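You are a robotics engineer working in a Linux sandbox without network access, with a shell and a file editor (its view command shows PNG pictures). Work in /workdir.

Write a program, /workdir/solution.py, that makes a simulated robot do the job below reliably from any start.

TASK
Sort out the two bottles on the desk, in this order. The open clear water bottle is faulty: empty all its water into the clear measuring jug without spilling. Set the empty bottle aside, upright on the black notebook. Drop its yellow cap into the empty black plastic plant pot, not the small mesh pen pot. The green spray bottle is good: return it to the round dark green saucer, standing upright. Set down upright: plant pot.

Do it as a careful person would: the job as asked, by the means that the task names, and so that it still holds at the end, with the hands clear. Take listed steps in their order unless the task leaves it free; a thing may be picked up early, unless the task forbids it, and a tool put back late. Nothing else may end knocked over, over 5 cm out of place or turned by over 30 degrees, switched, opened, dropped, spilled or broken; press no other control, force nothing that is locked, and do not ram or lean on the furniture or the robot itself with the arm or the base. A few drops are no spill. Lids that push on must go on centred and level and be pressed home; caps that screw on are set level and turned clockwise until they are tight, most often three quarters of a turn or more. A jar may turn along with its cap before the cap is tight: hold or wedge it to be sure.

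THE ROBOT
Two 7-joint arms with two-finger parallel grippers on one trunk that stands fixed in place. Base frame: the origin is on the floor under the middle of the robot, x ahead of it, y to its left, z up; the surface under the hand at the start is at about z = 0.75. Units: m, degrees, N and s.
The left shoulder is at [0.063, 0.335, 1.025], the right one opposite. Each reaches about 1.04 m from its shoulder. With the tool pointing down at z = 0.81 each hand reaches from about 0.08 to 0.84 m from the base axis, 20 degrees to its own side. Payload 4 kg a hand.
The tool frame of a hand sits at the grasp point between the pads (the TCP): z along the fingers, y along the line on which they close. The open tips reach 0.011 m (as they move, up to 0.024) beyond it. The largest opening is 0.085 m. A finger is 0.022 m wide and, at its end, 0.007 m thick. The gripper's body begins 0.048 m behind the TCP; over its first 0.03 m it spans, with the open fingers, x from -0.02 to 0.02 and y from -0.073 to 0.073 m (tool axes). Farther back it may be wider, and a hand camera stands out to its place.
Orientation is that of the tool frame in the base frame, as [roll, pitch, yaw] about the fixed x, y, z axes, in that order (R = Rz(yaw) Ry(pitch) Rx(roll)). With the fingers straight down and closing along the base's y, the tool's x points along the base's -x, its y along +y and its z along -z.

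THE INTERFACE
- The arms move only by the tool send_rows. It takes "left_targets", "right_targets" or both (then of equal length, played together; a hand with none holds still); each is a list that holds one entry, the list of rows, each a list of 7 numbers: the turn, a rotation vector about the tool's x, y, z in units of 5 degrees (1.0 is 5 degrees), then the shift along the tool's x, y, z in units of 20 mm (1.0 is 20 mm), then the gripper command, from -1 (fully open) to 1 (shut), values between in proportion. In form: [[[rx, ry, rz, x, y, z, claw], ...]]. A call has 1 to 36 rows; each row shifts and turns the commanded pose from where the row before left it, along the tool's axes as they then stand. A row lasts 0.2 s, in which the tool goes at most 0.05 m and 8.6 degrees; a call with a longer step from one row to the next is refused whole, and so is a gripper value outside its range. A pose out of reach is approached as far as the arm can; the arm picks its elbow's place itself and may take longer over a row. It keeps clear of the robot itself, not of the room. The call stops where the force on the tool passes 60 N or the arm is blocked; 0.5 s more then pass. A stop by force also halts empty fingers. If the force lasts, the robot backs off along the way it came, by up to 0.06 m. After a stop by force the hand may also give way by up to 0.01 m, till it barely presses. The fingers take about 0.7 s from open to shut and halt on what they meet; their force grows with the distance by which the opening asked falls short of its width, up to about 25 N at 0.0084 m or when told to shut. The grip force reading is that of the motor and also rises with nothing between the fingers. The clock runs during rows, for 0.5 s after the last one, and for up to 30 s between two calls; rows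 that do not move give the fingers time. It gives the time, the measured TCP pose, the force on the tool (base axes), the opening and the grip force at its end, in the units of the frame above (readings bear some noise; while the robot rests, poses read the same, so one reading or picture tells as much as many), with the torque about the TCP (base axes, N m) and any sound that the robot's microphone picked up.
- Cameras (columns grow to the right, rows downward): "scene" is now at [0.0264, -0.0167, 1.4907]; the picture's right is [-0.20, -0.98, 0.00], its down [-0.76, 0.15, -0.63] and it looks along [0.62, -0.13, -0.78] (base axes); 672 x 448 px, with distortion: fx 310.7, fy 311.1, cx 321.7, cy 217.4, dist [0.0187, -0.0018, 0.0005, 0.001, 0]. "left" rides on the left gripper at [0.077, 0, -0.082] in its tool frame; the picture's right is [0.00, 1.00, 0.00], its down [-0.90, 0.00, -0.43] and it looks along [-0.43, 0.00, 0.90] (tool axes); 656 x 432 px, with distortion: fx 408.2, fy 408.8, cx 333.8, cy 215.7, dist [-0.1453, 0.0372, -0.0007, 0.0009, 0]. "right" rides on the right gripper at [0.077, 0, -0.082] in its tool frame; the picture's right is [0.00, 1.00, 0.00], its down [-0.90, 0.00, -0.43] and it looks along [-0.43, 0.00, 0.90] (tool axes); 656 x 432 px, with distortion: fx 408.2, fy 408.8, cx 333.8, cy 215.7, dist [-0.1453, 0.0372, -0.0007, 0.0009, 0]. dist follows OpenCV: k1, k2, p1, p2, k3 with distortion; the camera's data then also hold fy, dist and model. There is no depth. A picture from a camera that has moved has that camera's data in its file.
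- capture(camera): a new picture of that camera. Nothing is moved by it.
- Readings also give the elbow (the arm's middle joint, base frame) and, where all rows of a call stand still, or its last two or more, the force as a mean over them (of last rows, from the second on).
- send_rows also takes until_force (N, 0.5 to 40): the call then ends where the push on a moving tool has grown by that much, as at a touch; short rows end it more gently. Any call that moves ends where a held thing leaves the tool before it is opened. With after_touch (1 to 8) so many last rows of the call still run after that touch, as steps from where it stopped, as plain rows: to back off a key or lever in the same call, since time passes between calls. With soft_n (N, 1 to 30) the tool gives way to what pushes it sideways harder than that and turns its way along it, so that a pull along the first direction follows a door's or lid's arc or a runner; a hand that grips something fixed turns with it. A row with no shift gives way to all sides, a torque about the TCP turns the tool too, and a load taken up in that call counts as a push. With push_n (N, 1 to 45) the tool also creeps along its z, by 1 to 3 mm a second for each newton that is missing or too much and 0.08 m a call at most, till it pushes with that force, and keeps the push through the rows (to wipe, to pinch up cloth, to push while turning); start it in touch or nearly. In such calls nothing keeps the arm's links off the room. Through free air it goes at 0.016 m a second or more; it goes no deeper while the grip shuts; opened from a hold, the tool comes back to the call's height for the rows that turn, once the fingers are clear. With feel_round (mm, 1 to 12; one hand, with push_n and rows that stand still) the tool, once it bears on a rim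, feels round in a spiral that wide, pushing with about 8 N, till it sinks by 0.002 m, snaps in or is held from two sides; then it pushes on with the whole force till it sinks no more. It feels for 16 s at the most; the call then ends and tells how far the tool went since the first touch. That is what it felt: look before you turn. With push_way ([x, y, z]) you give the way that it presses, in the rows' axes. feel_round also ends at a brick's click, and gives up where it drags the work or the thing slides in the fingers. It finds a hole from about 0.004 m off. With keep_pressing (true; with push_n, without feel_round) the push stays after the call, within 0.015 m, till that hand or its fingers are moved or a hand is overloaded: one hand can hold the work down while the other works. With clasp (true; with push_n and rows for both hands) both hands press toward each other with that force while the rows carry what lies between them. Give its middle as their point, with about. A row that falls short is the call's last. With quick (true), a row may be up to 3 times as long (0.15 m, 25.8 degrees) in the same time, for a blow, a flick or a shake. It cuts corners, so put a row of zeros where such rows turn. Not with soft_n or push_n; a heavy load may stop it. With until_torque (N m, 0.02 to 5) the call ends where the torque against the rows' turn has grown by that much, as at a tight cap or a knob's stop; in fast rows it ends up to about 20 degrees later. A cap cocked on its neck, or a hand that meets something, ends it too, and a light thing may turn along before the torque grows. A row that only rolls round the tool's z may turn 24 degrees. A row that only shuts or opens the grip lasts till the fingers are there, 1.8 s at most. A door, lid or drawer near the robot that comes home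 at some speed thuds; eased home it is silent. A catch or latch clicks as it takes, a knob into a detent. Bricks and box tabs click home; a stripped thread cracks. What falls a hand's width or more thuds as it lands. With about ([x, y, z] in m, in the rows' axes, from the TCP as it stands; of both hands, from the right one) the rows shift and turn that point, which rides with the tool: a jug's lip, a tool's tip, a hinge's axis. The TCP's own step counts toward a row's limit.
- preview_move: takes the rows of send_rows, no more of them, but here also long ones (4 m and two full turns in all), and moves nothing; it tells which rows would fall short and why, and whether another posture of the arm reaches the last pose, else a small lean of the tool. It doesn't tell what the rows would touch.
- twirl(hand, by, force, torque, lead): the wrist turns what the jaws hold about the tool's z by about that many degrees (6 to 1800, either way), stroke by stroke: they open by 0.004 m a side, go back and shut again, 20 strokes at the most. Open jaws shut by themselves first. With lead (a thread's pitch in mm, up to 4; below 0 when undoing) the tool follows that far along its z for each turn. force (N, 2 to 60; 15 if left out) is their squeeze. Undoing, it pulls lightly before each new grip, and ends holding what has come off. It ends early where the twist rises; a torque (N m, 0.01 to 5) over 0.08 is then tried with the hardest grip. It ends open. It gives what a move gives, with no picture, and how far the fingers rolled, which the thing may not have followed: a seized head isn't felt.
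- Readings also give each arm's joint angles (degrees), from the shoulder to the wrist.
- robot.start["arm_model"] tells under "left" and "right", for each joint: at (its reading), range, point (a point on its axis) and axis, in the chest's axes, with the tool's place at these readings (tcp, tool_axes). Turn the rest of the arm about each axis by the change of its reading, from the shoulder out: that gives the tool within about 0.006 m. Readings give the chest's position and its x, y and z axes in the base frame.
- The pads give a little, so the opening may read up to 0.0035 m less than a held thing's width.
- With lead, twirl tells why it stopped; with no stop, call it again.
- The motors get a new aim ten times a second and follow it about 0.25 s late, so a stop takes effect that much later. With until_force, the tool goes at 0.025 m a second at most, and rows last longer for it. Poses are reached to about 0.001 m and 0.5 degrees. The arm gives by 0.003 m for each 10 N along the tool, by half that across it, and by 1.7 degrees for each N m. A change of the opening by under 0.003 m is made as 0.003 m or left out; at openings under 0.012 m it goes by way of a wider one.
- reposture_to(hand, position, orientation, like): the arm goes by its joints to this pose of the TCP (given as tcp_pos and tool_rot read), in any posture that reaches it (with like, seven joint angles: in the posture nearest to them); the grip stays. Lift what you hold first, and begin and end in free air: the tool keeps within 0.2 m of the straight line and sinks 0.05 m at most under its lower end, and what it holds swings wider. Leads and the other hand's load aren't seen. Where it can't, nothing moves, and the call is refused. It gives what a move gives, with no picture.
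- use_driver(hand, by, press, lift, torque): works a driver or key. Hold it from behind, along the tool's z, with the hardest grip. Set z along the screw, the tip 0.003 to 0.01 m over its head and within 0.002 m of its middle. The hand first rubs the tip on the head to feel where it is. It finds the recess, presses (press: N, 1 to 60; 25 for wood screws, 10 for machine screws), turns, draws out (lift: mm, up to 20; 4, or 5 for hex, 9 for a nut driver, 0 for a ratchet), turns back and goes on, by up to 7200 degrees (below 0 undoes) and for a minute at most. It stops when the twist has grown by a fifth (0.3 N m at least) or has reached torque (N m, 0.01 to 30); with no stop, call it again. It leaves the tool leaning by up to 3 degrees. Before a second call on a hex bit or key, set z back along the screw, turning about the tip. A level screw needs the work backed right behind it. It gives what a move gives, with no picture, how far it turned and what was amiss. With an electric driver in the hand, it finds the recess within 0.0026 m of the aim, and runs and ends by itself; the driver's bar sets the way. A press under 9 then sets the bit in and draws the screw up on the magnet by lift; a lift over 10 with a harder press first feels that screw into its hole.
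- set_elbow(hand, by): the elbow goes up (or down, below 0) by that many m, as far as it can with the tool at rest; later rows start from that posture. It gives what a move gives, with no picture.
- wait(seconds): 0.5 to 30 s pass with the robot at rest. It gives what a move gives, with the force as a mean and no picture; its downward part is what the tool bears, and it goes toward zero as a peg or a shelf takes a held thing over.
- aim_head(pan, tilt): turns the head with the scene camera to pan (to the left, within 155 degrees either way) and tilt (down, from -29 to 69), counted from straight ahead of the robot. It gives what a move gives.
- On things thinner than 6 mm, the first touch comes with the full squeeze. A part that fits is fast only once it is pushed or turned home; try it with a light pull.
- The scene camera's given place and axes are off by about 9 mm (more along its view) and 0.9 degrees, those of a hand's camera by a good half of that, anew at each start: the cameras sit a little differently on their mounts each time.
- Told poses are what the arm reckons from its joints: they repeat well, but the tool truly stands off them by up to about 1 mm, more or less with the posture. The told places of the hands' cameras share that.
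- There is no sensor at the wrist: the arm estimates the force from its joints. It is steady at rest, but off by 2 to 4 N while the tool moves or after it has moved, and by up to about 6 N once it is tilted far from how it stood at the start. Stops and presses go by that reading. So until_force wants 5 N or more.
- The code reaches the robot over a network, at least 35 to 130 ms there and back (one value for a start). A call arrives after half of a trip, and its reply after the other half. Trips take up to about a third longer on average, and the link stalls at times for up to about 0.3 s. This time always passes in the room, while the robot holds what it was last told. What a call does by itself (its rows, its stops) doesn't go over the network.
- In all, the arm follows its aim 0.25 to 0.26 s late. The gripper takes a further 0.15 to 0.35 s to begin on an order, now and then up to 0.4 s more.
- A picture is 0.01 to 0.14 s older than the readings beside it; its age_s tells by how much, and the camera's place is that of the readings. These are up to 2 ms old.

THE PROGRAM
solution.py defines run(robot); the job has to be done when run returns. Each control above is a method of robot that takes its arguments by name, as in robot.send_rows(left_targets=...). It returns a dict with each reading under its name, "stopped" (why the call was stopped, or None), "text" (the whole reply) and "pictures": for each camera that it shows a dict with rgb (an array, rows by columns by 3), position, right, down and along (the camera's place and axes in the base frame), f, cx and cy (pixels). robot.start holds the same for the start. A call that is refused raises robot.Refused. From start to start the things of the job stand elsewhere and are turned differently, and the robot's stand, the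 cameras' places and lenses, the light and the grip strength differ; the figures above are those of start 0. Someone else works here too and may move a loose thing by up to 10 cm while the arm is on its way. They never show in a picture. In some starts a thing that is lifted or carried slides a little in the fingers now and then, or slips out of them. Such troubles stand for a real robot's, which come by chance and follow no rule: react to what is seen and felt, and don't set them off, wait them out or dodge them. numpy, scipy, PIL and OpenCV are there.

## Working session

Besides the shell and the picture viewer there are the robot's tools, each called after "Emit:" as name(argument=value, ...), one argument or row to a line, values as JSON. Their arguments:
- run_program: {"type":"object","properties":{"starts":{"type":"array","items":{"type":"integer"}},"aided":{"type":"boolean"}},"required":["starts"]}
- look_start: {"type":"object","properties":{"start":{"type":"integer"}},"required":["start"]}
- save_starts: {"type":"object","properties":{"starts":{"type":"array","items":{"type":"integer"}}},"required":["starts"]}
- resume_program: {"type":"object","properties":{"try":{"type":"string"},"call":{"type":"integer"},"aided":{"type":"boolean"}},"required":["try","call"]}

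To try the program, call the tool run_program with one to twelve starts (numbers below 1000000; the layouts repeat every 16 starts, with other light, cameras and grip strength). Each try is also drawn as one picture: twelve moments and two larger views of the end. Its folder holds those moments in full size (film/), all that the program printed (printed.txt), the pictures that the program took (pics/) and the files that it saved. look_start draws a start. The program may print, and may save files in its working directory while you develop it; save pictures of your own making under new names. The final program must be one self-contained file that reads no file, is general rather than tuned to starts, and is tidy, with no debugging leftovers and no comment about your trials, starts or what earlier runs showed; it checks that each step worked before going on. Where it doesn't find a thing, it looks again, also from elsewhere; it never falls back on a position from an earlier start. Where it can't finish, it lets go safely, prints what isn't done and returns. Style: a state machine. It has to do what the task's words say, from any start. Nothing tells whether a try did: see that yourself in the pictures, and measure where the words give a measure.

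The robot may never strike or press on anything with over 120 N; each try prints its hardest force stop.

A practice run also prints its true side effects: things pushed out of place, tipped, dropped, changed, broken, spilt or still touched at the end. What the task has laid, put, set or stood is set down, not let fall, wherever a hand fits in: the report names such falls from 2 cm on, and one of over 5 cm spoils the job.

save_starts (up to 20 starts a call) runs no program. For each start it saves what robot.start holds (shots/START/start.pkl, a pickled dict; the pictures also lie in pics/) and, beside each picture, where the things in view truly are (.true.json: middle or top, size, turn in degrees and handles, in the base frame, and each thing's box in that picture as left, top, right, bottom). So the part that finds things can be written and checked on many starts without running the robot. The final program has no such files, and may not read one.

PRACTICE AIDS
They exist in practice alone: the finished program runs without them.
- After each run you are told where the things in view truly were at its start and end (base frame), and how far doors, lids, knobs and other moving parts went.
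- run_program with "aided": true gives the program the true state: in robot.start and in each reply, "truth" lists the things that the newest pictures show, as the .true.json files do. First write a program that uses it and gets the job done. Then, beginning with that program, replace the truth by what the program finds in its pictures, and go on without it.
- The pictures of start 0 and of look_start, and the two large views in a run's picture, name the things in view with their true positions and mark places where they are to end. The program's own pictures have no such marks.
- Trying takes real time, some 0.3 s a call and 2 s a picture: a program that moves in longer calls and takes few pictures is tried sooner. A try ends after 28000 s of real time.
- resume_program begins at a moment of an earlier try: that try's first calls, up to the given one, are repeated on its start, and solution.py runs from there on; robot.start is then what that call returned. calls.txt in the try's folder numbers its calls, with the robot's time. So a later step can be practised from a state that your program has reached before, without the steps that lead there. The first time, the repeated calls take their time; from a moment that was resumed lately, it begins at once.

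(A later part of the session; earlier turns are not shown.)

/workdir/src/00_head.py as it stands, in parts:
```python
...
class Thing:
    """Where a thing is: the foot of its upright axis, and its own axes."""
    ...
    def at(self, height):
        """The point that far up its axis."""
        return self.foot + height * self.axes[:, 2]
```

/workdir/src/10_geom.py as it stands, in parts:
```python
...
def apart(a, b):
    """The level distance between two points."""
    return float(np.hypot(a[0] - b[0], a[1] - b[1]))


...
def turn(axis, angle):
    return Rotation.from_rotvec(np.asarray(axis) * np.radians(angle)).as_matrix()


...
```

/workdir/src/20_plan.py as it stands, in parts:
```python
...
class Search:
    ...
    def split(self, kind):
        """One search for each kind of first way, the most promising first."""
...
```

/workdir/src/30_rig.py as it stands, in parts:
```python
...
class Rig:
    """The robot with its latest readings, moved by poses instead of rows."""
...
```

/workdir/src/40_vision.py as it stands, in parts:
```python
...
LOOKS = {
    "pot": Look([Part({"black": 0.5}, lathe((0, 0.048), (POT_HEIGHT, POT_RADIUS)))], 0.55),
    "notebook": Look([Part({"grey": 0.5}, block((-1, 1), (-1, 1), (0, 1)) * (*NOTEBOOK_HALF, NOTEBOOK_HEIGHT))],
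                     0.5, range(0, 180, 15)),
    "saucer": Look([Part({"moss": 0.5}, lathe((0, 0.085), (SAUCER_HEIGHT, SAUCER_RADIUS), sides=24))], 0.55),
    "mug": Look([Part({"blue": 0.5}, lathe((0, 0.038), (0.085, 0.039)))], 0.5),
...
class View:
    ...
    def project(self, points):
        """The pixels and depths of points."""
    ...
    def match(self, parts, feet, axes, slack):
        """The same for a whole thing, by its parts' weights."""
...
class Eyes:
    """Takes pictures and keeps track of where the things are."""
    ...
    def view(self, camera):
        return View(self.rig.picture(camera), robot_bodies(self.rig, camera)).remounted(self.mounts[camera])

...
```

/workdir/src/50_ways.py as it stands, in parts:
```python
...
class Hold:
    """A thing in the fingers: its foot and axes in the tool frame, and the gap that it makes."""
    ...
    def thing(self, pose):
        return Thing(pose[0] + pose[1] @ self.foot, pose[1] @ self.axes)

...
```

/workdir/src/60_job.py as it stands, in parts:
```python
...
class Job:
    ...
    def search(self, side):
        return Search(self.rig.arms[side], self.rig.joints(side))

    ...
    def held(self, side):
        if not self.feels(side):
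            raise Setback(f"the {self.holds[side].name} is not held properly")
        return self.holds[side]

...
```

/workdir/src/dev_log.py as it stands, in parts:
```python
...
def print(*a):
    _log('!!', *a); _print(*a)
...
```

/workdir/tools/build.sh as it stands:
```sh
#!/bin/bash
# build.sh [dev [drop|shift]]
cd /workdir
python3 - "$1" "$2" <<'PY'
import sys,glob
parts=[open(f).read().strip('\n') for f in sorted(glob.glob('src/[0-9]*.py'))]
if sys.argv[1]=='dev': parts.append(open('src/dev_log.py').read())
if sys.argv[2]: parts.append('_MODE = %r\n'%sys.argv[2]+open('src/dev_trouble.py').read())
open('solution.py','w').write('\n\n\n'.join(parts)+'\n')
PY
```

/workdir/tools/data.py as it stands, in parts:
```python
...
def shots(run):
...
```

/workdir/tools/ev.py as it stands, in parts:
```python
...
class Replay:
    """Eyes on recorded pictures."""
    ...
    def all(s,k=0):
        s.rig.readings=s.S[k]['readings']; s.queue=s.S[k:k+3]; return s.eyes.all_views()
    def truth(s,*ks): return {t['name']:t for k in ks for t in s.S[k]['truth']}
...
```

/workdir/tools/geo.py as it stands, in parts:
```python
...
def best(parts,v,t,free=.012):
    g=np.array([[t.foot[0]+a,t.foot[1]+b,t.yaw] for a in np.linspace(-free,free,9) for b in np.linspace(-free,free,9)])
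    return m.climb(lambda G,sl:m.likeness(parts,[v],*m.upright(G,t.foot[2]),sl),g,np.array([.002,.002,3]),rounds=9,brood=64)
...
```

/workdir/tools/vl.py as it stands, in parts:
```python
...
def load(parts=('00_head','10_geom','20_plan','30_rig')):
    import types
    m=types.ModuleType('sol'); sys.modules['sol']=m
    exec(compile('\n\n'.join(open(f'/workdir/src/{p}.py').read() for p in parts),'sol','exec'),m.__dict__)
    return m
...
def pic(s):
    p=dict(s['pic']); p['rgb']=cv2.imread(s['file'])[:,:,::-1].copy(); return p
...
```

View /workdir/view/t138.jpg

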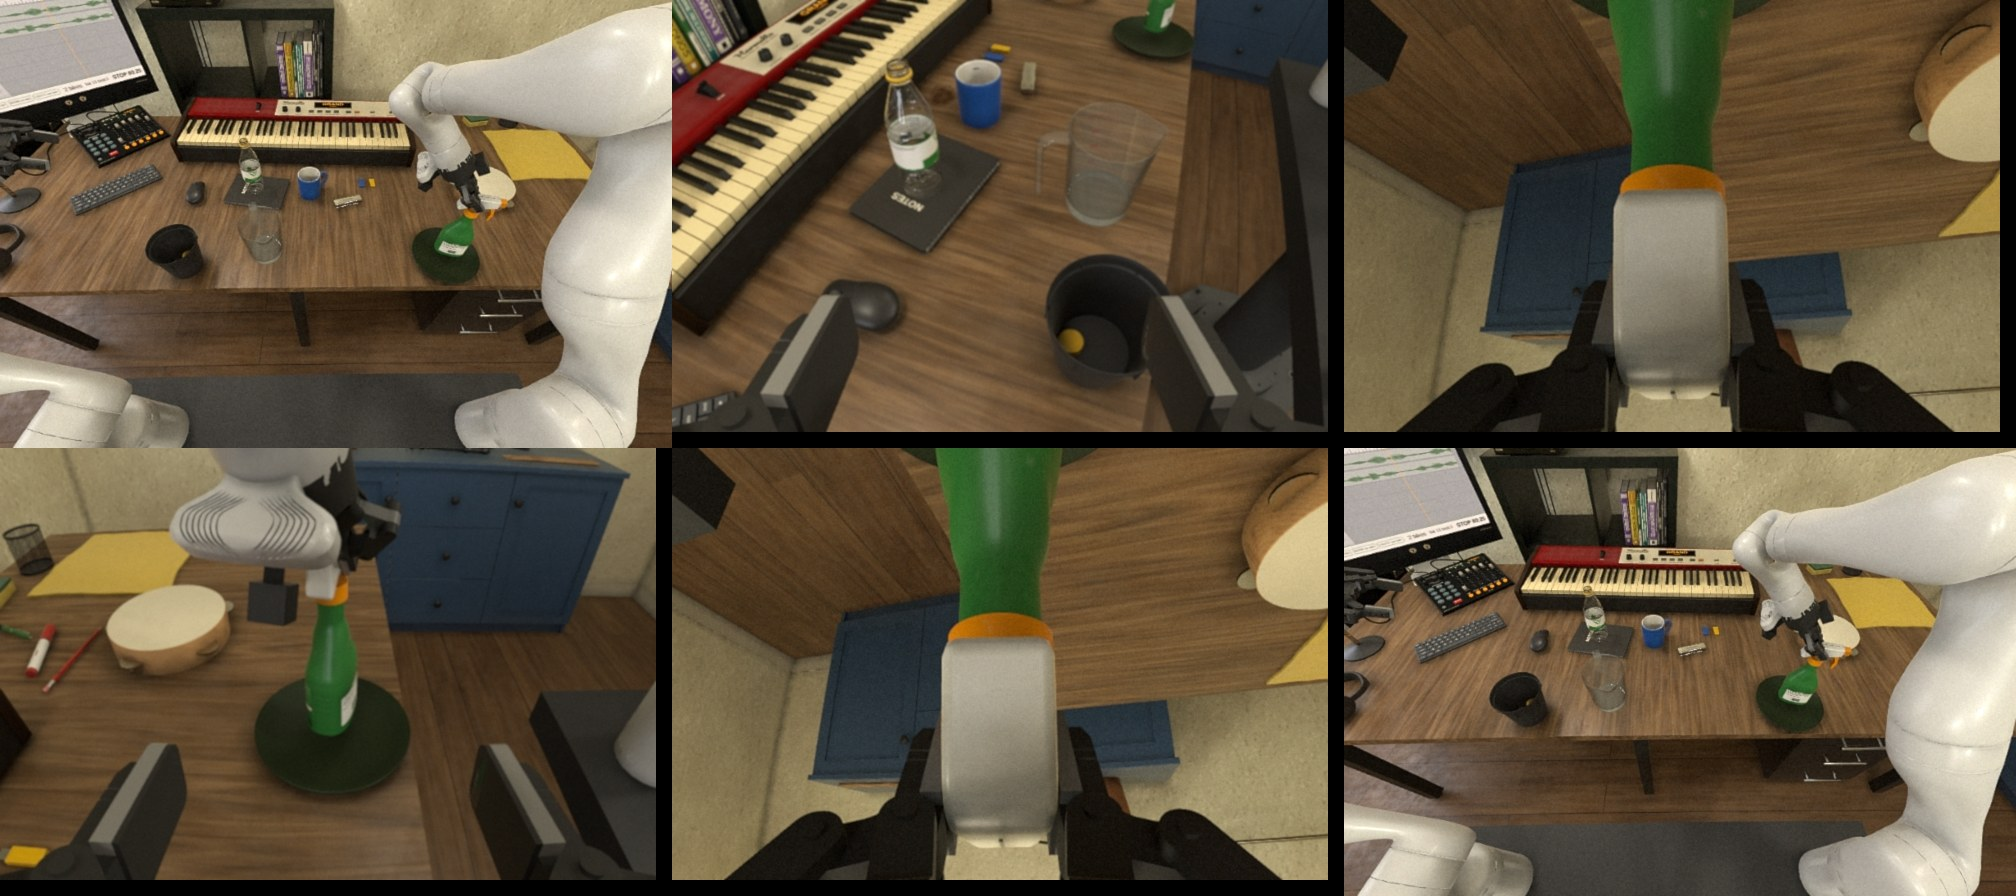

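```bash
cd /workdir; tools/build.sh dev; for s in 136 137 139 140 142; do tail -11 runs/024_start$s/calls.txt | head -5 | awk '{printf "%s ", $2}'; echo; done
```

```text
234.2 234.2 236.6 242.7 244.2 
235.7 235.7 238.3 244.3 245.8 
260.1 266.1 267.5 269.9 273.2 
245.2 245.3 247.6 253.7 255.2 
241.7 244.0 249.8 251.6 254.8 
```

Emit:
run_program(
  starts=[138],
  aided=true,
)

```text
start 138: the program ran to its end; ended at 298 s after 163 calls; force stops 0; side effects: none; picture: runs/025_start138/film.png
truly, at the start (base frame, m): water bottle middle [0.468, -0.079, 0.856], turned -139.0 degrees; water jug middle [0.516, 0.173, 0.822], turned 23.0 degrees; song notebook middle [0.76, 0.23, 0.756], turned -10.0 degrees; lid middle [0.57, 0.42, 0.756], turned -90.0 degrees; plastic plant pot middle [0.457, 0.4, 0.81], turned -78.0 degrees; plant mister middle [0.764, -0.422, 0.862], turned 84.0 degrees; plant saucer middle [0.478, -0.378, 0.76], turned -104.0 degrees
truly, at the end (base frame, m): water bottle middle [0.765, 0.238, 0.869], turned -62.0 degrees; water jug middle [0.516, 0.173, 0.822], turned 23.0 degrees; song notebook middle [0.76, 0.23, 0.756], turned -10.0 degrees; lid middle [0.484, 0.402, 0.76], turned -158.0 degrees; plastic plant pot middle [0.457, 0.4, 0.81], turned -78.0 degrees; plant mister middle [0.477, -0.383, 0.867], turned 75.0 degrees; plant saucer middle [0.478, -0.378, 0.76], turned -104.0 degrees; plant mister trigger middle [0.469, -0.412, 0.935], turned to -0.0 degrees (shut 0.0, open 20.0); tambourine middle [0.755, -0.59, 0.774], turned -90.0 degrees; computer mouse middle [0.75, 0.45, 0.769], turned -82.0 degrees
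truly, parts that move: plant mister trigger turns from 0 (shut) to 20 (open) degrees: -0 at the start, -0 to -0 on the way, -0 at the end; a three piano key turns from 0 (shut) to 2 (open) degrees: -0 at the start, -0 to -0 on the way, -0 at the end; g three piano key turns from 0 (shut) to 2 (open) degrees: -0 at the start, -0 to -0 on the way, -0 at the end; b three piano key turns from 0 (shut) to 2 (open) degrees: -0 at the start, -0 to -0 on the way, -0 at the end; f three piano key turns from 0 (shut) to 2 (open) degrees: -0 at the start, -0 to -0 on the way, -0 at the end; c four piano key turns from 0 (shut) to 2 (open) degrees: -0 at the start, -0 to -0 on the way, -0 at the end; e three piano key turns from 0 (shut) to 2 (open) degrees: -0 at the start, -0 to -0 on the way, -0 at the end; d four piano key turns from 0 (shut) to 2 (open) degrees: -0 at the start, -0 to -0 on the way, -0 at the end
```

```bash
cd /workdir; sed -n '/state take_sprayer/,$p' runs/025_start138/log.txt | grep -v capture | cut -c1-210
```

```text
== state take_sprayer 445
  plan_stand [(12, 180, 50, False), (12, 180, 50, False), ((12, 180, 50, False), 0), 0, 0] ease 1.00
  plan [(12, 180, 50, False), (12, 180, 50, False), ((12, 180, 50, False), 0), 0, 0] ease 1.00
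# 126 reposture_to right  t 241.7 [0.44, -0.492, 1.3774] [ 58 -25  51  67  20  83  72] gap 0.0852 0.0 F [0.7, -0.1, -2.1]  
# 127 reposture_to right  t 244.3 [0.5876, -0.297, 1.3596] [42 18 30 44 28 92 81] gap 0.0852 0.1 F [-0.8, 0.6, -1.4]  
# 128 reposture_to right  t 247.2 [0.7336, -0.2702, 1.0321] [ 23  61   5  22  36 101  89] gap 0.0852 0.1 F [-1.7, 1.6, -1.4]  
  find sprayer 1 0.69 [ 0.763 -0.404  0.75 ] yaw 86 err [-2.  9.  1.] dyaw 2
# 130 send_rows right 4 t 249.0 [0.7455, -0.3157, 1.0184] [19 62  5 23 36 98 89] gap 0.0852 0.2 F [-1.1, 1.9, -0.8]  
  has_moved sprayer 0.87 [ 0. -2.] 
# 134 send_rows right 4 t 251.6 [0.7561, -0.3628, 1.0043] [15 61  5 26 36 94 89] gap 0.0852 0.1 F [-1.3, -0.1, 0.1]  
  has_moved tambourine 1.01 [-3. -8.] 
  has_moved sprayer 0.87 [ 0. -4.] 
  find sprayer 1 0.66 [ 0.764 -0.413  0.75 ] yaw 85 err [-1. -1.  1.] dyaw 1
# 139 send_rows right 15 t 256.8 [0.7638, -0.4091, 0.959] [11 63  5 31 35 88 87] gap 0.0852 0.0 F [-2.0, 1.6, -1.3]  
# 140 send_rows right 1 t 258.4 [0.7634, -0.4092, 0.959] [11 63  5 30 35 88 87] gap 0.024 31.8 F [-2.2, 0.9, -0.7]  
# 141 send_rows right 4 t 259.8 [0.764, -0.4094, 1.0049] [11 64  6 21 35 95 92] gap 0.024 31.2 F [-1.2, 1.4, -7.4]  
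== state stand_sprayer 485
  plan_stand [-15, -15] ease 1.00
# 142 send_rows right 22 t 264.8 [0.48, -0.3739, 1.0259] [20 29  3 85 32 89 52] gap 0.024 31.4 F [-0.3, 1.0, -5.6]  
# 143 send_rows right 2 t 265.9 [0.4798, -0.3743, 0.998] [20 31  3 87 32 86 50] gap 0.024 32.0 F [-1.4, 0.8, -6.0]  
  CHANGE plant mister [0.764, -0.422, 0.862] -> [0.475, -0.389, 0.901] tilt 0 yaw 75.0 inhand [-1. -0.  2.] tilt 0
# 147 reposture_to left  t 269.3 [0.6266, 0.2022, 1.13] [126 -59 108  82 -27  58 102] gap 0.0852 0.0 F [-0.4, 2.2, 2.2]  
# 148 reposture_to left  t 272.1 [0.4791, -0.0929, 1.059] [152 -60 104 108 -41  19 111] gap 0.0852 0.0 F [0.8, 2.9, 2.5]  
# 150 reposture_to left  t 275.1 [0.6271, 0.2047, 1.122] [126 -59 108  82 -26  58 101] gap 0.0852 0.0 F [0.6, 1.2, 1.5]  
# 151 reposture_to left  t 277.9 [0.5108, 0.5589, 1.1313] [100 -58 111  57 -11  98  92] gap 0.0852 0.1 F [0.9, 1.8, 2.4]  
  as_held sprayer [(array([-0.001, -0.003, -0.983]), 0.4879999975781501), (array([  0.007,  -0.002, -13.449]), 0.6316096147543031)] 
  find saucer 2 1.11 [ 0.478 -0.373  0.75 ] yaw 25 err [ 0.  5. -1.]
# 154 send_rows right 1 t 280.4 [0.4798, -0.3701, 0.9986] [20 31  3 87 32 86 49] gap 0.024 31.2 F [-1.2, -0.5, -6.4]  
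# 155 send_rows right 34 t 286.3 [0.4801, -0.3683, 0.9633] [20 34  3 90 32 81 46] gap 0.024 31.5 F [-1.4, 0.9, -4.3] stopped in row 26 (right hand): the force on the tool changed by as much as was asked; the co
# 156 send_rows right 1 t 287.9 [0.4803, -0.3687, 0.9635] [20 34  3 90 32 81 46] gap 0.0852 0.0 F [-1.3, 1.2, -0.7]  
# 157 send_rows right 9 t 290.3 [0.4937, -0.317, 1.0582] [ 24  32   2  73  30 100  51] gap 0.0852 0.1 F [-0.2, 2.2, -1.2]  
== state survey 544
# 158 reposture_to right  t 293.2 [0.4049, -0.3949, 1.3369] [ 59 -16  47  65  15  98  68] gap 0.0852 0.0 F [1.3, 0.6, -0.3]  
# 159 reposture_to right  t 296.3 [0.5118, -0.5583, 1.1312] [ 99 -67  90  57   6  97  80] gap 0.0852 0.1 F [1.3, 0.9, 0.2]  
# 160 aim_head right  t 297.6 [0.5114, -0.5586, 1.1317] [ 99 -67  90  57   6  97  80] gap 0.0852 0.1 F [1.2, 0.8, 0.5]  
  CHANGE plant mister [0.476, -0.389, 0.901] -> [0.477, -0.383, 0.867] tilt 0 yaw 75.0 
  find pot 3 1.04 [0.457 0.4   0.75 ] yaw 0 err [-0.  0.  0.]
  find notebook 3 1.01 [0.76 0.23 0.75] yaw 170 err [ 0. -0.  0.]
  find saucer 3 1.07 [ 0.479 -0.378  0.75 ] yaw -15 err [ 1. -0. -1.]
  find mug 3 0.76 [0.748 0.036 0.75 ] yaw -9 err [-2. -1.  0.]
  find tambourine 3 0.79 [ 0.756 -0.587  0.75 ] yaw -12 err [1. 3. 0.]
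  find sprayer 3 0.83 [ 0.48  -0.373  0.755] yaw 76 err [0. 1. 0.] dyaw 1
  find bottle 3 0.80 [0.763 0.239 0.763] yaw 3 err [-2.  1.  0.]
  find jug 3 0.85 [0.502 0.168 0.75 ] yaw 21 err [2. 2. 1.] dyaw -1
  find memory stick 3 1.15 [ 0.798 -0.195  0.75 ] yaw 0
real 563 mounts {'scene': array([ 0.002,  0.002,  0.003, -0.547,  0.241,  0.321]), 'left': array([ 0.001, -0.002,  0.004, -0.293,  0.498, -0.242]), 'right': array([ 0.001,  0.   ,  0.004, -0.48 , -0.077,  0.103
```

```bash
cd /workdir; python3 - <<'E'
import glob,re
import numpy as np
for f in sorted(glob.glob('runs/*/log.txt')):
    last={}
    for l in open(f):
        m=re.search(r'CHANGE (plant mister|water bottle).*tilt (\S+) yaw \S+ inhand (\[.*\]) tilt (\S+)',l)
        if m: last['sprayer' if 'mister' in m[1] else 'bottle']=(m[3],m[2],m[4])
        if 'as_held' in l:
            name=l.split()[1]
            nums=re.findall(r'array\(\[([^\]]*)\]\), ([-\d.]+)',l)
            if len(nums)<2: continue
            u,c=float(nums[0][1]),float(nums[1][1]); t=last.get(name)
            big=t and (np.abs(np.array(t[0].strip('[]').split(),float)).max()>5 or t[1]!=t[2])
            if c-u>0.06 or big or 'CHANGED' in l: print(f[5:-8],name,'%.2f %.2f'%(u,c),re.sub(r'\s+','',nums[1][0]),'CHANGED' if 'CHANGED' in l else '',t)
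E
grep -h as_held runs/*/log.txt | awk '{print $2}' | sort | uniq -c
```

```text
008_start21 bottle 0.37 0.50 -0.003,-0.,0.446  ('[-2.  0. -2.]', '0', '0')
008_start21 bottle 0.50 0.57 -0.002,-0.004,-1.925  ('[-1. -0. -1.]', '0', '0')
008_start21 bottle 0.29 0.37 -0.003,0.001,6.303  ('[-1.  1. -3.]', '0', '0')
008_start21 bottle 0.43 0.50 -0.003,-0.,4.138  ('[-0.  0. -2.]', '0', '0')
008_start21 bottle 0.47 0.52 -0.,-0.004,-1.269  ('[-0.  1.  0.]', '1', '0')
008_start21 bottle 0.37 0.46 -0.003,0.002,4.509  ('[1. 1. 0.]', '1', '0')
008_start23 bottle 0.27 0.35 -0.007,0.011,6.735  ('[-2. -2. -1.]', '0', '0')
008_start23 bottle 0.42 0.52 -0.002,-0.006,-1.003  ('[-0. -1. -2.]', '0', '0')
008_start23 bottle 0.47 0.51 -0.001,-0.005,-2.563  ('[-0. -1.  1.]', '1', '0')
008_start25 bottle 0.33 0.49 -0.006,0.005,4.078  ('[-1.  0. -1.]', '1', '0')
008_start25 bottle 0.49 0.53 -0.005,0.002,0.99  ('[-1. -1. -0.]', '1', '0')
008_start25 bottle 0.49 0.59 -0.004,0.003,1.213  ('[-1. -0.  0.]', '0', '0')
008_start27 bottle 0.53 0.54 -0.002,-0.,-1.517  ('[-1. -0. -1.]', '1', '0')
008_start27 bottle 0.41 0.53 -0.001,-0.006,-2.42  ('[-2. -0. -1.]', '0', '0')
008_start27 bottle 0.51 0.58 -0.002,-0.005,-1.126  ('[-2. -1. -1.]', '1', '0')
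008_start28 bottle 0.48 0.55 -0.002,-0.004,-0.269  ('[-1.  0. -0.]', '1', '0')
008_start28 bottle 0.45 0.51 -0.003,-0.001,0.887  ('[-1.  1. -1.]', '1', '0')
008_start28 bottle 0.44 0.50 -0.005,0.005,2.045  ('[-1.  1. -1.]', '0', '0')
008_start28 bottle 0.48 0.54 -0.004,0.006,2.276  ('[-1.  0. -1.]', '0', '0')
009_start3 bottle 0.27 0.49 -0.004,-0.002,4.961  ('[-1. -0. -2.]', '1', '1')
009_start3 bottle 0.30 0.46 -0.007,-0.,4.048  ('[-3.  1. -4.]', '1', '0')
009_start3 sprayer 0.58 0.62 -0.003,0.,2.319  ('[-7. -0. -6.]', '0', '0')
009_start32 bottle 0.08 0.57 -0.01,-0.016,-1.94 CHANGED ('[-10.  -0. -11.]', '2', '0')
009_start32 sprayer 0.60 0.62 0.002,0.,2.574  ('[10. -2. -2.]', '0', '0')
009_start33 bottle 0.58 0.62 -0.001,-0.002,-1.627  ('[-0.  0.  0.]', '1', '0')
009_start33 sprayer 0.84 0.84 -0.001,0.002,2.782  ('[ 9. -0.  8.]', '1', '0')
009_start34 bottle 0.36 0.48 -0.004,0.003,2.488  ('[-1.  1. -2.]', '1', '0')
009_start34 bottle 0.51 0.52 -0.002,-0.006,-0.193  ('[ 0.  0. -3.]', '1', '0')
009_start34 sprayer 0.88 0.88 -0.002,0.004,2.276  ('[ 9. -0.  7.]', '0', '0')
009_start36 sprayer 0.82 0.82 -0.001,-0.001,0.116  ('[ 9. -1.  4.]', '1', '0')
009_start37 bottle 0.38 0.58 -0.002,0.005,1.412 CHANGED ('[-1. -1. -2.]', '0', '0')
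009_start37 bottle 0.34 0.54 0.002,-0.013,-2.581 CHANGED ('[ 2.  1. -8.]', '2', '0')
009_start37 sprayer 0.63 0.64 -0.001,0.001,-1.945  ('[-10.  -0.  -3.]', '0', '0')
009_start39 bottle 0.25 0.40 -0.003,0.006,1.773  ('[-1. -0.  0.]', '0', '0')
009_start39 bottle 0.27 0.39 -0.003,0.006,2.661  ('[-1. -0.  0.]', '0', '0')
009_start39 sprayer 0.57 0.63 -0.001,0.,1.876  ('[10.  0. -3.]', '0', '0')
009_start40 bottle 0.28 0.42 -0.005,0.006,5.901  ('[-1. -1. -1.]', '0', '0')
009_start40 bottle 0.49 0.61 -0.004,0.004,3.464  ('[-0. -1. -1.]', '1', '1')
009_start40 sprayer 0.58 0.58 -0.003,0.004,1.486  ('[-6. -1. -5.]', '0', '0')
010_start41 bottle 0.45 0.57 -0.002,-0.001,1.183  ('[ 0.  0. -1.]', '0', '0')
010_start41 sprayer 0.45 0.54 0.008,0.008,-2.253  ('[ 1. -0.  1.]', '0', '0')
010_start42 bottle 0.41 0.45 -0.002,-0.001,-3.606  ('[-0. -0. -1.]', '1', '0')
010_start43 bottle 0.42 0.59 -0.001,-0.005,-1.2 CHANGED ('[-2. -0. -2.]', '1', '1')
010_start43 bottle 0.61 0.61 -0.004,0.001,0.334  ('[-2.  0.  2.]', '1', '0')
010_start43 sprayer 0.62 0.62 0.001,0.,-0.173  ('[ 0. -0.  2.]', '1', '0')
010_start44 bottle 0.47 0.52 0.,-0.001,-1.156  ('[ 1. -0.  0.]', '1', '0')
010_start44 bottle 0.49 0.49 -0.,-0.001,-0.538  ('[ 0. -0.  1.]', '1', '0')
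010_start45 bottle 0.38 0.46 -0.002,-0.001,-1.023  ('[-0. -1.  0.]', '0', '0')
010_start45 bottle 0.48 0.60 -0.005,0.005,1.439  ('[-1. -1. -0.]', '0', '0')
010_start46 bottle 0.52 0.61 -0.006,-0.006,0.038  ('[-4. -0. -3.]', '1', '0')
010_start46 bottle 0.35 0.56 -0.009,-0.002,3.899 CHANGED ('[-7.  0. -4.]', '3', '0')
010_start46 sprayer 0.64 0.65 0.005,0.006,0.185  ('[ 1. -0.  0.]', '1', '0')
010_start47 bottle 0.44 0.45 -0.005,0.002,3.609  ('[-2.  0. -4.]', '1', '0')
010_start47 bottle 0.40 0.48 -0.006,-0.001,2.699  ('[-2.  1. -4.]', '1', '0')
010_start48 bottle 0.45 0.57 -0.011,0.001,4.583  ('[-9. -1. -1.]', '3', '0')
010_start49 bottle 0.52 0.59 -0.001,0.003,1.584  ('[ 1. -1.  1.]', '1', '0')
010_start49 bottle 0.48 0.55 -0.001,-0.004,-0.578  ('[ 0. -1.  1.]', '0', '0')
010_start51 bottle 0.49 0.51 -0.005,0.002,3.25  ('[-2.  0.  0.]', '1', '0')
010_start51 bottle 0.48 0.50 -0.006,0.001,1.818  ('[-3. -1. -1.]', '1', '0')
010_start51 sprayer 0.19 0.59 -0.026,0.03,6.144 CHANGED ('[-16.   1.  36.]', '5', '0')
010_start54 bottle 0.49 0.52 0.,-0.001,0.376  ('[-0.  0. -1.]', '1', '0')
011_start0 sprayer 0.53 0.56 -0.002,0.005,-0.143  ('[-4. -1.  9.]', '3', '0')
011_start2 bottle 0.36 0.51 0.,-0.006,-2.557  ('[-1.  1. -2.]', '0', '0')
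011_start2 sprayer 0.50 0.60 -0.003,0.001,8.27  ('[-3. -2.  6.]', '8', '0')
011_start3 bottle 0.24 0.52 -0.004,0.002,4.318 CHANGED ('[-2.  0. -2.]', '0', '0')
011_start3 sprayer 0.55 0.59 0.009,0.004,2.358  ('[ 8. -3.  2.]', '4', '0')
011_start4 bottle 0.36 0.47 -0.002,-0.004,-0.231  ('[-1.  0. -1.]', '0', '0')
011_start4 bottle 0.42 0.55 0.001,-0.007,-1.17  ('[ 1.  0. -3.]', '1', '0')
011_start5 bottle 0.20 0.46 -0.003,0.001,-3.408  ('[-0. -0.  0.]', '0', '0')
011_start7 bottle 0.28 0.38 -0.004,0.004,1.698  ('[-2. -0. -2.]', '1', '0')
012_start10 bottle 0.36 0.49 -0.008,0.,6.299  ('[-5. -0. -3.]', '1', '0')
012_start10 bottle 0.42 0.42 -0.006,0.001,0.545  ('[-5.  0. -2.]', '1', '0')
012_start10 bottle 0.51 0.56 -0.007,-0.002,1.592  ('[-6.  0. -2.]', '1', '0')
012_start10 sprayer 0.47 0.58 0.009,-0.001,-6.968  ('[ 1.  0. -1.]', '0', '0')
012_start11 bottle 0.52 0.63 -0.007,-0.011,0.127  ('[-6. -1. -6.]', '0', '0')
012_start11 sprayer 0.45 0.50 0.003,-0.006,-14.799  ('[-7. -0.  6.]', '0', '0')
012_start12 bottle 0.42 0.51 -0.003,-0.001,7.328  ('[-1. -0. -2.]', '0', '0')
012_start13 bottle 0.38 0.46 -0.006,-0.003,0.201  ('[-5.  0. -4.]', '1', '0')
012_start13 bottle 0.42 0.50 -0.004,-0.006,-0.913  ('[-6. -1. -3.]', '1', '0')
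012_start13 bottle 0.49 0.60 -0.009,-0.008,0.686  ('[-11.   0.  -7.]', '1', '0')
012_start14 bottle 0.52 0.53 -0.003,-0.004,-0.475  ('[-2. -0. -1.]', '1', '0')
012_start14 bottle 0.44 0.59 -0.007,-0.012,-1.392 CHANGED ('[-7. -0. -9.]', '1', '0')
012_start14 sprayer 0.63 0.69 0.014,0.003,-1.641  ('[5. 0. 6.]', '3', '0')
012_start15 bottle 0.42 0.45 -0.005,0.004,5.045  ('[-1. -0. -0.]', '1', '0')
012_start15 bottle 0.52 0.60 -0.002,-0.001,0.449  ('[-1. -0. -1.]', '0', '0')
012_start3 bottle 0.43 0.54 -0.005,-0.,4.698  ('[-3.  0. -1.]', '1', '1')
012_start3 sprayer 0.59 0.66 0.001,0.004,-1.619  ('[-1.  0.  3.]', '0', '0')
012_start7 bottle 0.21 0.45 -0.004,0.008,4.771  ('[-1.  1. -2.]', '0', '0')
012_start7 bottle 0.40 0.42 -0.003,0.006,2.662  ('[-1. -0. -1.]', '1', '0')
012_start7 bottle 0.19 0.42 -0.004,0.007,3.441  ('[-1.  0. -2.]', '0', '0')
012_start7 sprayer 0.55 0.73 -0.004,0.018,7.848 CHANGED ('[-1.  0. 17.]', '6', '0')
012_start8 bottle 0.54 0.55 -0.002,-0.001,-1.32  ('[-1.  0. -1.]', '1', '0')
012_start8 bottle 0.49 0.49 -0.004,0.006,4.549  ('[-2.  0.  1.]', '1', '0')
012_start8 bottle 0.54 0.55 -0.003,-0.,-1.073  ('[-2. -0.  0.]', '0', '1')
012_start9 bottle 0.41 0.49 -0.003,0.002,2.455  ('[-0.  0. -1.]', '1', '0')
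012_start9 bottle 0.59 0.59 -0.003,-0.,0.284  ('[-1. -0. -6.]', '2', '0')
013_start9 sprayer 0.58 0.60 -0.,0.005,2.735  ('[ 2. -0.  9.]', '8', '0')
014_start13 sprayer 0.68 0.69 -0.,-0.001,-0.76  ('[2. 1. 5.]', '4', '0')
015_start55 bottle 0.24 0.37 -0.006,0.008,6.924  ('[-2.  0. -0.]', '1', '0')
015_start55 bottle 0.32 0.42 -0.003,-0.008,-1.578  ('[-3. -0. -2.]', '0', '0')
015_start55 sprayer 0.63 0.63 0.003,-0.,0.772  ('[-0.  0.  5.]', '2', '0')
015_start56 bottle 0.38 0.42 -0.001,-0.001,2.229  ('[-1. -0. -2.]', '1', '0')
015_start57 bottle 0.37 0.45 -0.004,0.001,6.876  ('[-2.  1. -0.]', '1', '0')
015_start57 bottle 0.44 0.53 -0.004,0.005,0.714  ('[-1.  1.  0.]', '1', '0')
015_start58 bottle 0.37 0.48 -0.005,0.003,7.172  ('[ 0. -0. -2.]', '1', '0')
015_start58 bottle 0.39 0.43 -0.004,0.,0.915  ('[-3.  0. -6.]', '1', '0')
015_start58 sprayer 0.53 0.70 0.008,0.006,-5.817 CHANGED ('[ 2.  1. -1.]', '0', '0')
015_start59 bottle 0.46 0.55 0.002,-0.014,-5.853  ('[-0. -0. -0.]', '0', '0')
015_start59 bottle 0.38 0.45 -0.001,-0.001,-2.178  ('[-0. -0. -0.]', '0', '0')
015_start59 sprayer 0.74 0.75 0.002,-0.,-2.069  ('[ 0. -1. -0.]', '1', '0')
015_start60 sprayer 0.70 0.70 0.004,-0.,-3.233  ('[-1. -0.  1.]', '1', '0')
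015_start61 bottle 0.63 0.65 -0.004,-0.,2.315  ('[-4.  0. -2.]', '1', '0')
015_start62 sprayer 0.48 0.73 0.011,0.025,-0.97 CHANGED ('[ 5.  1. 29.]', '0', '0')
015_start63 bottle 0.31 0.51 -0.006,0.004,4.17 CHANGED ('[-2. -0. -1.]', '1', '0')
015_start63 bottle 0.41 0.42 0.002,-0.014,-4.303  ('[  3.  -0. -10.]', '1', '0')
015_start63 sprayer 0.20 0.58 -0.001,0.033,-6.53 CHANGED ('[-6. -6. 33.]', '3', '0')
015_start64 bottle 0.48 0.56 -0.001,-0.003,5.062  ('[ 1.  0. -2.]', '0', '0')
015_start64 bottle 0.59 0.61 -0.,-0.003,-0.544  ('[ 0. -0. -2.]', '1', '0')
015_start64 sprayer 0.23 0.31 -0.016,-0.,1.151  ('[-34.  -3.  79.]', '88', '0')
015_start64 sprayer 0.20 0.30 -0.006,0.033,0.676  ('[-23.  -2.  69.]', '75', '0')
015_start64 sprayer 0.22 0.28 -0.013,0.024,-0.362  ('[-32.  -2.  76.]', '79', '0')
016_start0 sprayer 0.73 0.81 0.001,0.012,-0.749  ('[ 1. -1.  7.]', '1', '1')
016_start13 sprayer 0.69 0.74 -0.005,0.011,0.099  ('[-7.  1. 10.]', '1', '0')
016_start2 sprayer 0.30 0.63 -0.004,0.008,-15.049 CHANGED ('[-3. -2. 14.]', '16', '0')
016_start6 sprayer 0.64 0.65 0.,-0.,0.904  ('[-3.  0.  2.]', '2', '0')
017_start58 bottle 0.41 0.51 -0.004,0.001,4.63  ('[-0.  0.  2.]', '1', '0')
017_start58 bottle 0.35 0.45 -0.001,-0.006,-2.494  ('[-0.  0.  1.]', '1', '0')
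017_start66 bottle 0.40 0.53 -0.002,-0.007,-1.778  ('[-4.  0. -4.]', '1', '0')
017_start66 sprayer 0.73 0.77 -0.004,0.01,1.863  ('[-3.  0.  7.]', '0', '0')
017_start67 bottle 0.46 0.50 -0.004,0.002,4.266  ('[-1. -1. -0.]', '1', '0')
017_start68 bottle 0.34 0.38 -0.006,0.,2.579  ('[-4. -0. -2.]', '1', '0')
017_start68 bottle 0.42 0.47 -0.01,-0.005,1.798  ('[-10.   1.  -6.]', '1', '0')
017_start68 sprayer 0.35 0.70 0.012,0.031,-1.451 CHANGED ('[11. -0. 31.]', '0', '0')
017_start69 bottle 0.40 0.44 -0.005,-0.003,0.43  ('[-4.  1. -2.]', '2', '0')
017_start69 sprayer 0.52 0.53 -0.001,0.,1.778  ('[ 0. -2.  4.]', '1', '0')
017_start70 bottle 0.42 0.48 -0.,-0.,0.483  ('[-1. -0. -2.]', '1', '0')
025_start138 bottle 0.34 0.49 -0.005,0.006,1.966  ('[-1. -0. -1.]', '0', '0')
025_start138 sprayer 0.49 0.63 0.007,-0.002,-13.449  ('[-1. -0.  2.]', '0', '0')
    164 bottle
     60 sprayer
```

```bash
cd /workdir; cat tools/capev.py; cat tools/vl.py; python3 - <<'E'
import pickle
d=pickle.load(open('runs/025_start138/shots.pkl','rb'))
s=d['shots'][-5]; print([t for t in s['truth'] if t['name']=='plant mister'], s.keys(), s['n'], s['pic'].keys())
E
ls runs/025_start138/pics | tail -14; grep -h "^real" runs/01[0-7]*/log.txt | wc -l
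```

```text
import sys,time; sys.path.insert(0,'/workdir/tools')
from ev import *
import glob
for r in sorted(sum((glob.glob('/workdir/runs/%s*'%p) for p in sys.argv[1:]),[])):
    P=Replay(r.split('/')[-1]); V=P.all(); T=P.truth(0,1,2); out=[]
    for k in (0,len(P.S)-3):
        if k: V=P.all(k)
        P.eyes.things.pop('cap',None)
        for n in m.LOOKS:
            LAST.clear(); f=P.eyes.find(n,V)
            if n=='memory stick': out.append('stick %.2f %s'%(LAST[0],f and f.foot[:2]))
        out.append(err(f,None if k else true(T,'cap'),'cap')+(' %s'%(P.eyes.hunch[:2] if f is None else f.foot[:2]) if k else ''))
    print(r[-11:],' | '.join(out),flush=True)
import sys,os,glob,json,pickle
sys.path.insert(0,'/workdir/tools')
from data import *
def load(parts=('00_head','10_geom','20_plan','30_rig')):
    import types
    m=types.ModuleType('sol'); sys.modules['sol']=m
    exec(compile('\n\n'.join(open(f'/workdir/src/{p}.py').read() for p in parts),'sol','exec'),m.__dict__)
    return m
NAMES=dict(bottle='water bottle', jug='water jug', notebook='song notebook', pot='plastic plant pot', sprayer='plant mister', saucer='plant saucer', cap='lid', mug='mug', tambourine='tambourine')
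RUNS=['005_start0','006_start1','006_start2','006_start3','006_start4','006_start8','006_start13','007_start5','007_start6','007_start7']
def pic(s):
    p=dict(s['pic']); p['rgb']=cv2.imread(s['file'])[:,:,::-1].copy(); return p
def proj(p,P):
    A=np.array([p['right'],p['down'],p['along']]); c=(np.asarray(P)-p['position'])@A.T
    x,y=c[...,0]/c[...,2],c[...,1]/c[...,2]; k1,k2,p1,p2,k3=p['dist']; r=x*x+y*y; g=1+k1*r+k2*r*r
    return np.stack([p['f']*x*g+p['cx'],p['fy']*y*g+p['cy']],-1),c[...,2]
[{'name': 'plant mister', 'centre': [0.476, -0.389, 0.901], 'size': [0.099, 0.052, 0.225], 'yaw': 75.0, 'tilt': 0, 'foot_top_z': [0.789, 1.014]}] dict_keys(['n', 'camera', 'truth', 'state', 'holds', 'things', 'pic', 'readings']) 152 dict_keys(['position', 'right', 'down', 'along', 'f', 'cx', 'cy', 'fy', 'dist', 'model', 'age_s'])
168_right.json
168_right.png
171_left.json
171_left.png
174_right.json
174_right.png
175_scene.json
175_scene.png
184_scene.json
184_scene.png
185_left.json
185_left.png
186_right.json
186_right.png
58
```

```bash
cd /workdir; cat tools/ev.py; cat tools/data.py | head -30
```

```text
import sys,time; sys.path.insert(0,'tools')
from vl import *
m=load(('00_head','10_geom','20_plan','30_rig','40_vision'))
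np.set_printoptions(precision=2,suppress=True,linewidth=200)
def startpic(D,c):
    j=json.load(open(D['dir']+f'/pics/000_{c}.json')); j['rgb']=cv2.imread(D['dir']+f'/pics/000_{c}.png')[:,:,::-1].copy(); return j
class R:
    def __init__(s,D): s.start=dict(D['start'],pictures={c:startpic(D,c) for c in ('scene','left','right')})
def true(T,n):
    if isinstance(T,list): T={t['name']:t for t in T}
    t=T.get(NAMES[n])
    if not t: return None
    return m.Thing(np.array([*t['centre'][:2],t['foot_top_z'][0]])+{'jug':-0.0165,'sprayer':0.0095,'mug':-0.019}.get(n,0)*m.heading(t['yaw']),m.turn(m.UP,t['yaw']))
class Replay:
    """Eyes on recorded pictures."""
    def __init__(s,run):
        s.D=shots(run); s.S=s.D['shots']; s.rig=m.Rig(R(s.D)); s.eyes=m.Eyes(s.rig); s.queue=[]
        s.rig.picture=lambda c:pic(s.queue.pop(0))
    def view(s,k):
        s.rig.readings=s.S[k]['readings']; s.queue=[s.S[k]]; return s.eyes.view(s.S[k]['camera'])
    def all(s,k=0):
        s.rig.readings=s.S[k]['readings']; s.queue=s.S[k:k+3]; return s.eyes.all_views()
    def truth(s,*ks): return {t['name']:t for k in ks for t in s.S[k]['truth']}
LAST=[]
_fit=m.fit
def fit(*a,**k):
    r=_fit(*a,**k); LAST.append(r[1]); return r
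m.fit=fit
def err(f,t,n):
    sc='/'.join('%.2f'%x for x in LAST); LAST.clear()
    if f is None: return 'NONE '+sc
    if t is None: return '? '+sc
    d=1000*(f.foot-t.foot); y=''
    dy=m.bearing(f.axes[:,0])-m.bearing(t.axes[:,0])
    if n=='sprayer': y=' y%+d'%((dy+180)%360-180)
    if n=='notebook': y=' y%+d'%((dy+90)%180-90)
    return '%+d,%+d %s%s%s'%(d[0],d[1],sc,y,'' if f.upright else ' FALLEN')
if __name__=='__main__':
    for r in sys.argv[1:] or RUNS[1:]:
        t0=time.time(); P=Replay(r); V=P.all(); T=P.truth(0,1,2); LAST.clear()
        print(r,'cal %.1fs'%(time.time()-t0),*[(e*[1000,1000,1000,1,1,1]).round(1) for e in P.eyes.mounts.values()])
        print('  ',' | '.join(n[:4]+' '+err(P.eyes.find(n,V),true(T,n),n) for n in m.LOOKS),'%.1fs'%(time.time()-t0))
import pickle,glob,cv2,numpy as np,os
def shots(run):
    d=run if os.path.isdir(run) else '/workdir/runs/'+run
    D=pickle.load(open(d+'/shots.pkl','rb'))
    fs=sorted((f for f in glob.glob(d+'/pics/*.png') if not os.path.basename(f).startswith('000')),key=lambda f:int(os.path.basename(f).split('_')[0]))
    fs=fs[len(fs)-len(D['shots']):] if len(fs)>len(D['shots']) else fs
    D['shots']=D['shots'][:len(fs)]
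    for s,f in zip(D['shots'],fs):
        assert s['camera'] in f,(s['camera'],f)
        s['file']=f
    D['dir']=d
    return D
def sheet(ims,out,cols=3,w=520):
    ims=[cv2.resize(i,(w,int(w*0.66)),interpolation=cv2.INTER_AREA if i.shape[1]>w else cv2.INTER_CUBIC) for i in ims]
    while len(ims)%cols: ims.append(ims[0]*0)
    cv2.imwrite(out,np.vstack([np.hstack(ims[i:i+cols]) for i in range(0,len(ims),cols)]),[1,90])
if __name__=='__main__':
    import sys
    ims=[]
    for spec in sys.argv[1].split('+'):
        run,ns=spec.split(':'); D=shots(run); ns=list(map(int,ns.split(',')))
        for k,s in enumerate(D['shots']):
            if k in ns:
                i=cv2.imread(s['file']); cv2.putText(i,f"{run} {k} {s['camera']} {s['state']}",(5,20),0,0.6,(0,255,255),2); ims.append(i)
    sheet(ims,'/workdir/view/b.jpg',int(sys.argv[2]) if len(sys.argv)>2 else 3,int(sys.argv[3]) if len(sys.argv)>3 else 520)
```

```bash
cd /workdir; cat > tools/heldset.py <<'E'
"""collect (views, hold, pose, truth) of every in-hand check of the dev runs -> /tmp/held.pkl"""
import sys; sys.path.insert(0,'/workdir/tools')
from ev import *
out=[]
for r in sorted(glob.glob('/workdir/runs/0[12]*')):
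    if not os.path.exists(r+'/shots.pkl') or r.split('/')[-1][:3] in ('021','022','023'): continue
    try: D=shots(r)
    except Exception as e: print(r,e); continue
    S=D['shots']; ks=[k for k in range(len(S)-2) if S[k]['state']=='stand_sprayer' and [s['camera'] for s in S[k:k+3]]==['left','right','scene'] and S[k+1]['n']-S[k]['n']>1 and S[k]['holds']['right'] and S[k]['truth']]
    if not ks: continue
    try: P=Replay(r); P.all()
    except Exception as e: print(r,'cal',e); continue
    for k in ks:
        T=P.truth(k,k+1,k+2)
        if 'plant mister' not in T: continue
        out.append(dict(run=r,k=k,mounts=P.eyes.mounts,t=T['plant mister'],trig=T.get('plant mister trigger')))
    print(r[-11:],len(out),flush=True) if len(out)%10==0 else 0
pickle.dump(out,open('/tmp/held.pkl','wb')); print(len(out))
E
python3 tools/heldset.py
```

```text
010_start50 10
012_start14 20
/workdir/runs/013_start9 cal [Errno 2] No such file or directory: '/workdir/runs/013_start9/pics/000_scene.json'
/workdir/runs/014_start13 cal [Errno 2] No such file or directory: '/workdir/runs/014_start13/pics/000_scene.json'
015_start61 30
/016_start6 40
49
```

```bash
cd /workdir; cat > tools/heldev.py <<'E'
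import sys; sys.path.insert(0,'/workdir/tools')
from vl import *
m=load(('00_head','10_geom','20_plan','30_rig','40_vision','50_ways'))
np.set_printoptions(precision=2,suppress=True,linewidth=200)
class R:
    def __init__(s,D): s.start=D['start']
def case(c):
    D=shots(c['run']); S=D['shots']; rig=m.Rig(R(D)); eyes=m.Eyes.__new__(m.Eyes); eyes.rig=rig; eyes.mounts=c['mounts']
    V=[]
    for k in range(c['k'],c['k']+3):
        rig.readings=S[k]['readings']; rig.picture=lambda cam:pic(S[k]); V.append(eyes.view(S[k]['camera']))
    eyes.things={n:m.Thing(*v) for n,v in S[k]['things'].items()}
    name,foot,axes,gap=S[k]['holds']['right']; hold=m.Hold(name,foot,axes,gap,0.085); pose=rig.pose('right')
    t=c['t']; best=None
    for sign in (1,-1):
        A=m.turn(pose[1][:,1],sign*t['tilt'])@m.turn(m.UP,t['yaw'])
        T=m.Thing(np.array(t['centre'])+A@[0.0095,0,-0.1125],A)
        e=np.linalg.norm(T.foot+A@[-0.0405,0,0.18]-c['trig']['centre']) if c['trig'] else np.linalg.norm(T.at(.206)-pose[0])
        if best is None or e<best[0]: best=e,T
    return eyes,V,hold,pose,best[1],S[c['k']:c['k']+3]
def errs(hold,pose,T):
    h=hold.thing(pose); a=np.degrees(np.cross(T.axes[:,2],h.axes[:,2])@pose[1][:,1])
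    return a,1000*m.apart(h.foot,T.foot),1000*(h.foot[2]-T.foot[2])
CASES=pickle.load(open('/tmp/held.pkl','rb'))
def draw(V,S,things):
    ims=[]
    for v,s in zip(V,S):
        im=cv2.imread(s['file'])
        for T,col in zip(things,((255,0,255),(255,255,0))):
            for p in m.LOOKS['sprayer'].parts:
                px,d=v.project(T.foot+p.corners@T.axes.T); cv2.polylines(im,[cv2.convexHull((px*16).astype(np.int32))],True,col,1,16,4)
        if s['camera']!='right':
            u=v.project(things[0].at(.11))[0]; z=3 if s['camera']=='scene' else 1.7
            im=cv2.warpAffine(im,np.array([[z,0,165-z*u[0]],[0,z,216-z*u[1]]]),(330,432),flags=2)
        else: im=im[:,165:495]
        ims.append(im)
    return np.hstack(ims)
if __name__=='__main__':
    rows=[]
    for c in CASES:
        if any(c['run'].endswith(a) for a in sys.argv[1:]):
            eyes,V,hold,pose,T,S=case(c); rows.append(draw(V,S,[T]))
            print(c['run'][-12:],[v.match(m.LOOKS['sprayer'].parts,T.foot[None],T.axes[None],m.FINE)[:,0] for v in V])
    cv2.imwrite('/workdir/view/b.jpg',np.vstack([np.hstack(rows[i:i+2]) for i in range(0,len(rows)-1,2)]),[1,90])
E
python3 tools/heldev.py 025_start138 015_start58 012_start10 016_start2
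```

```text
/012_start10 [array([0.26, 0.5 ]), array([0.24, 0.44]), array([0.2 , 0.38])]
/015_start58 [array([0.14, 0.21]), array([0.13, 0.35]), array([0.34, 0.65])]
s/016_start2 [array([0.54, 0.79]), array([0.17, 0.24]), array([0.37, 0.56])]
025_start138 [array([0.16, 0.3 ]), array([0.16, 0.39]), array([0.36, 0.67])]
```

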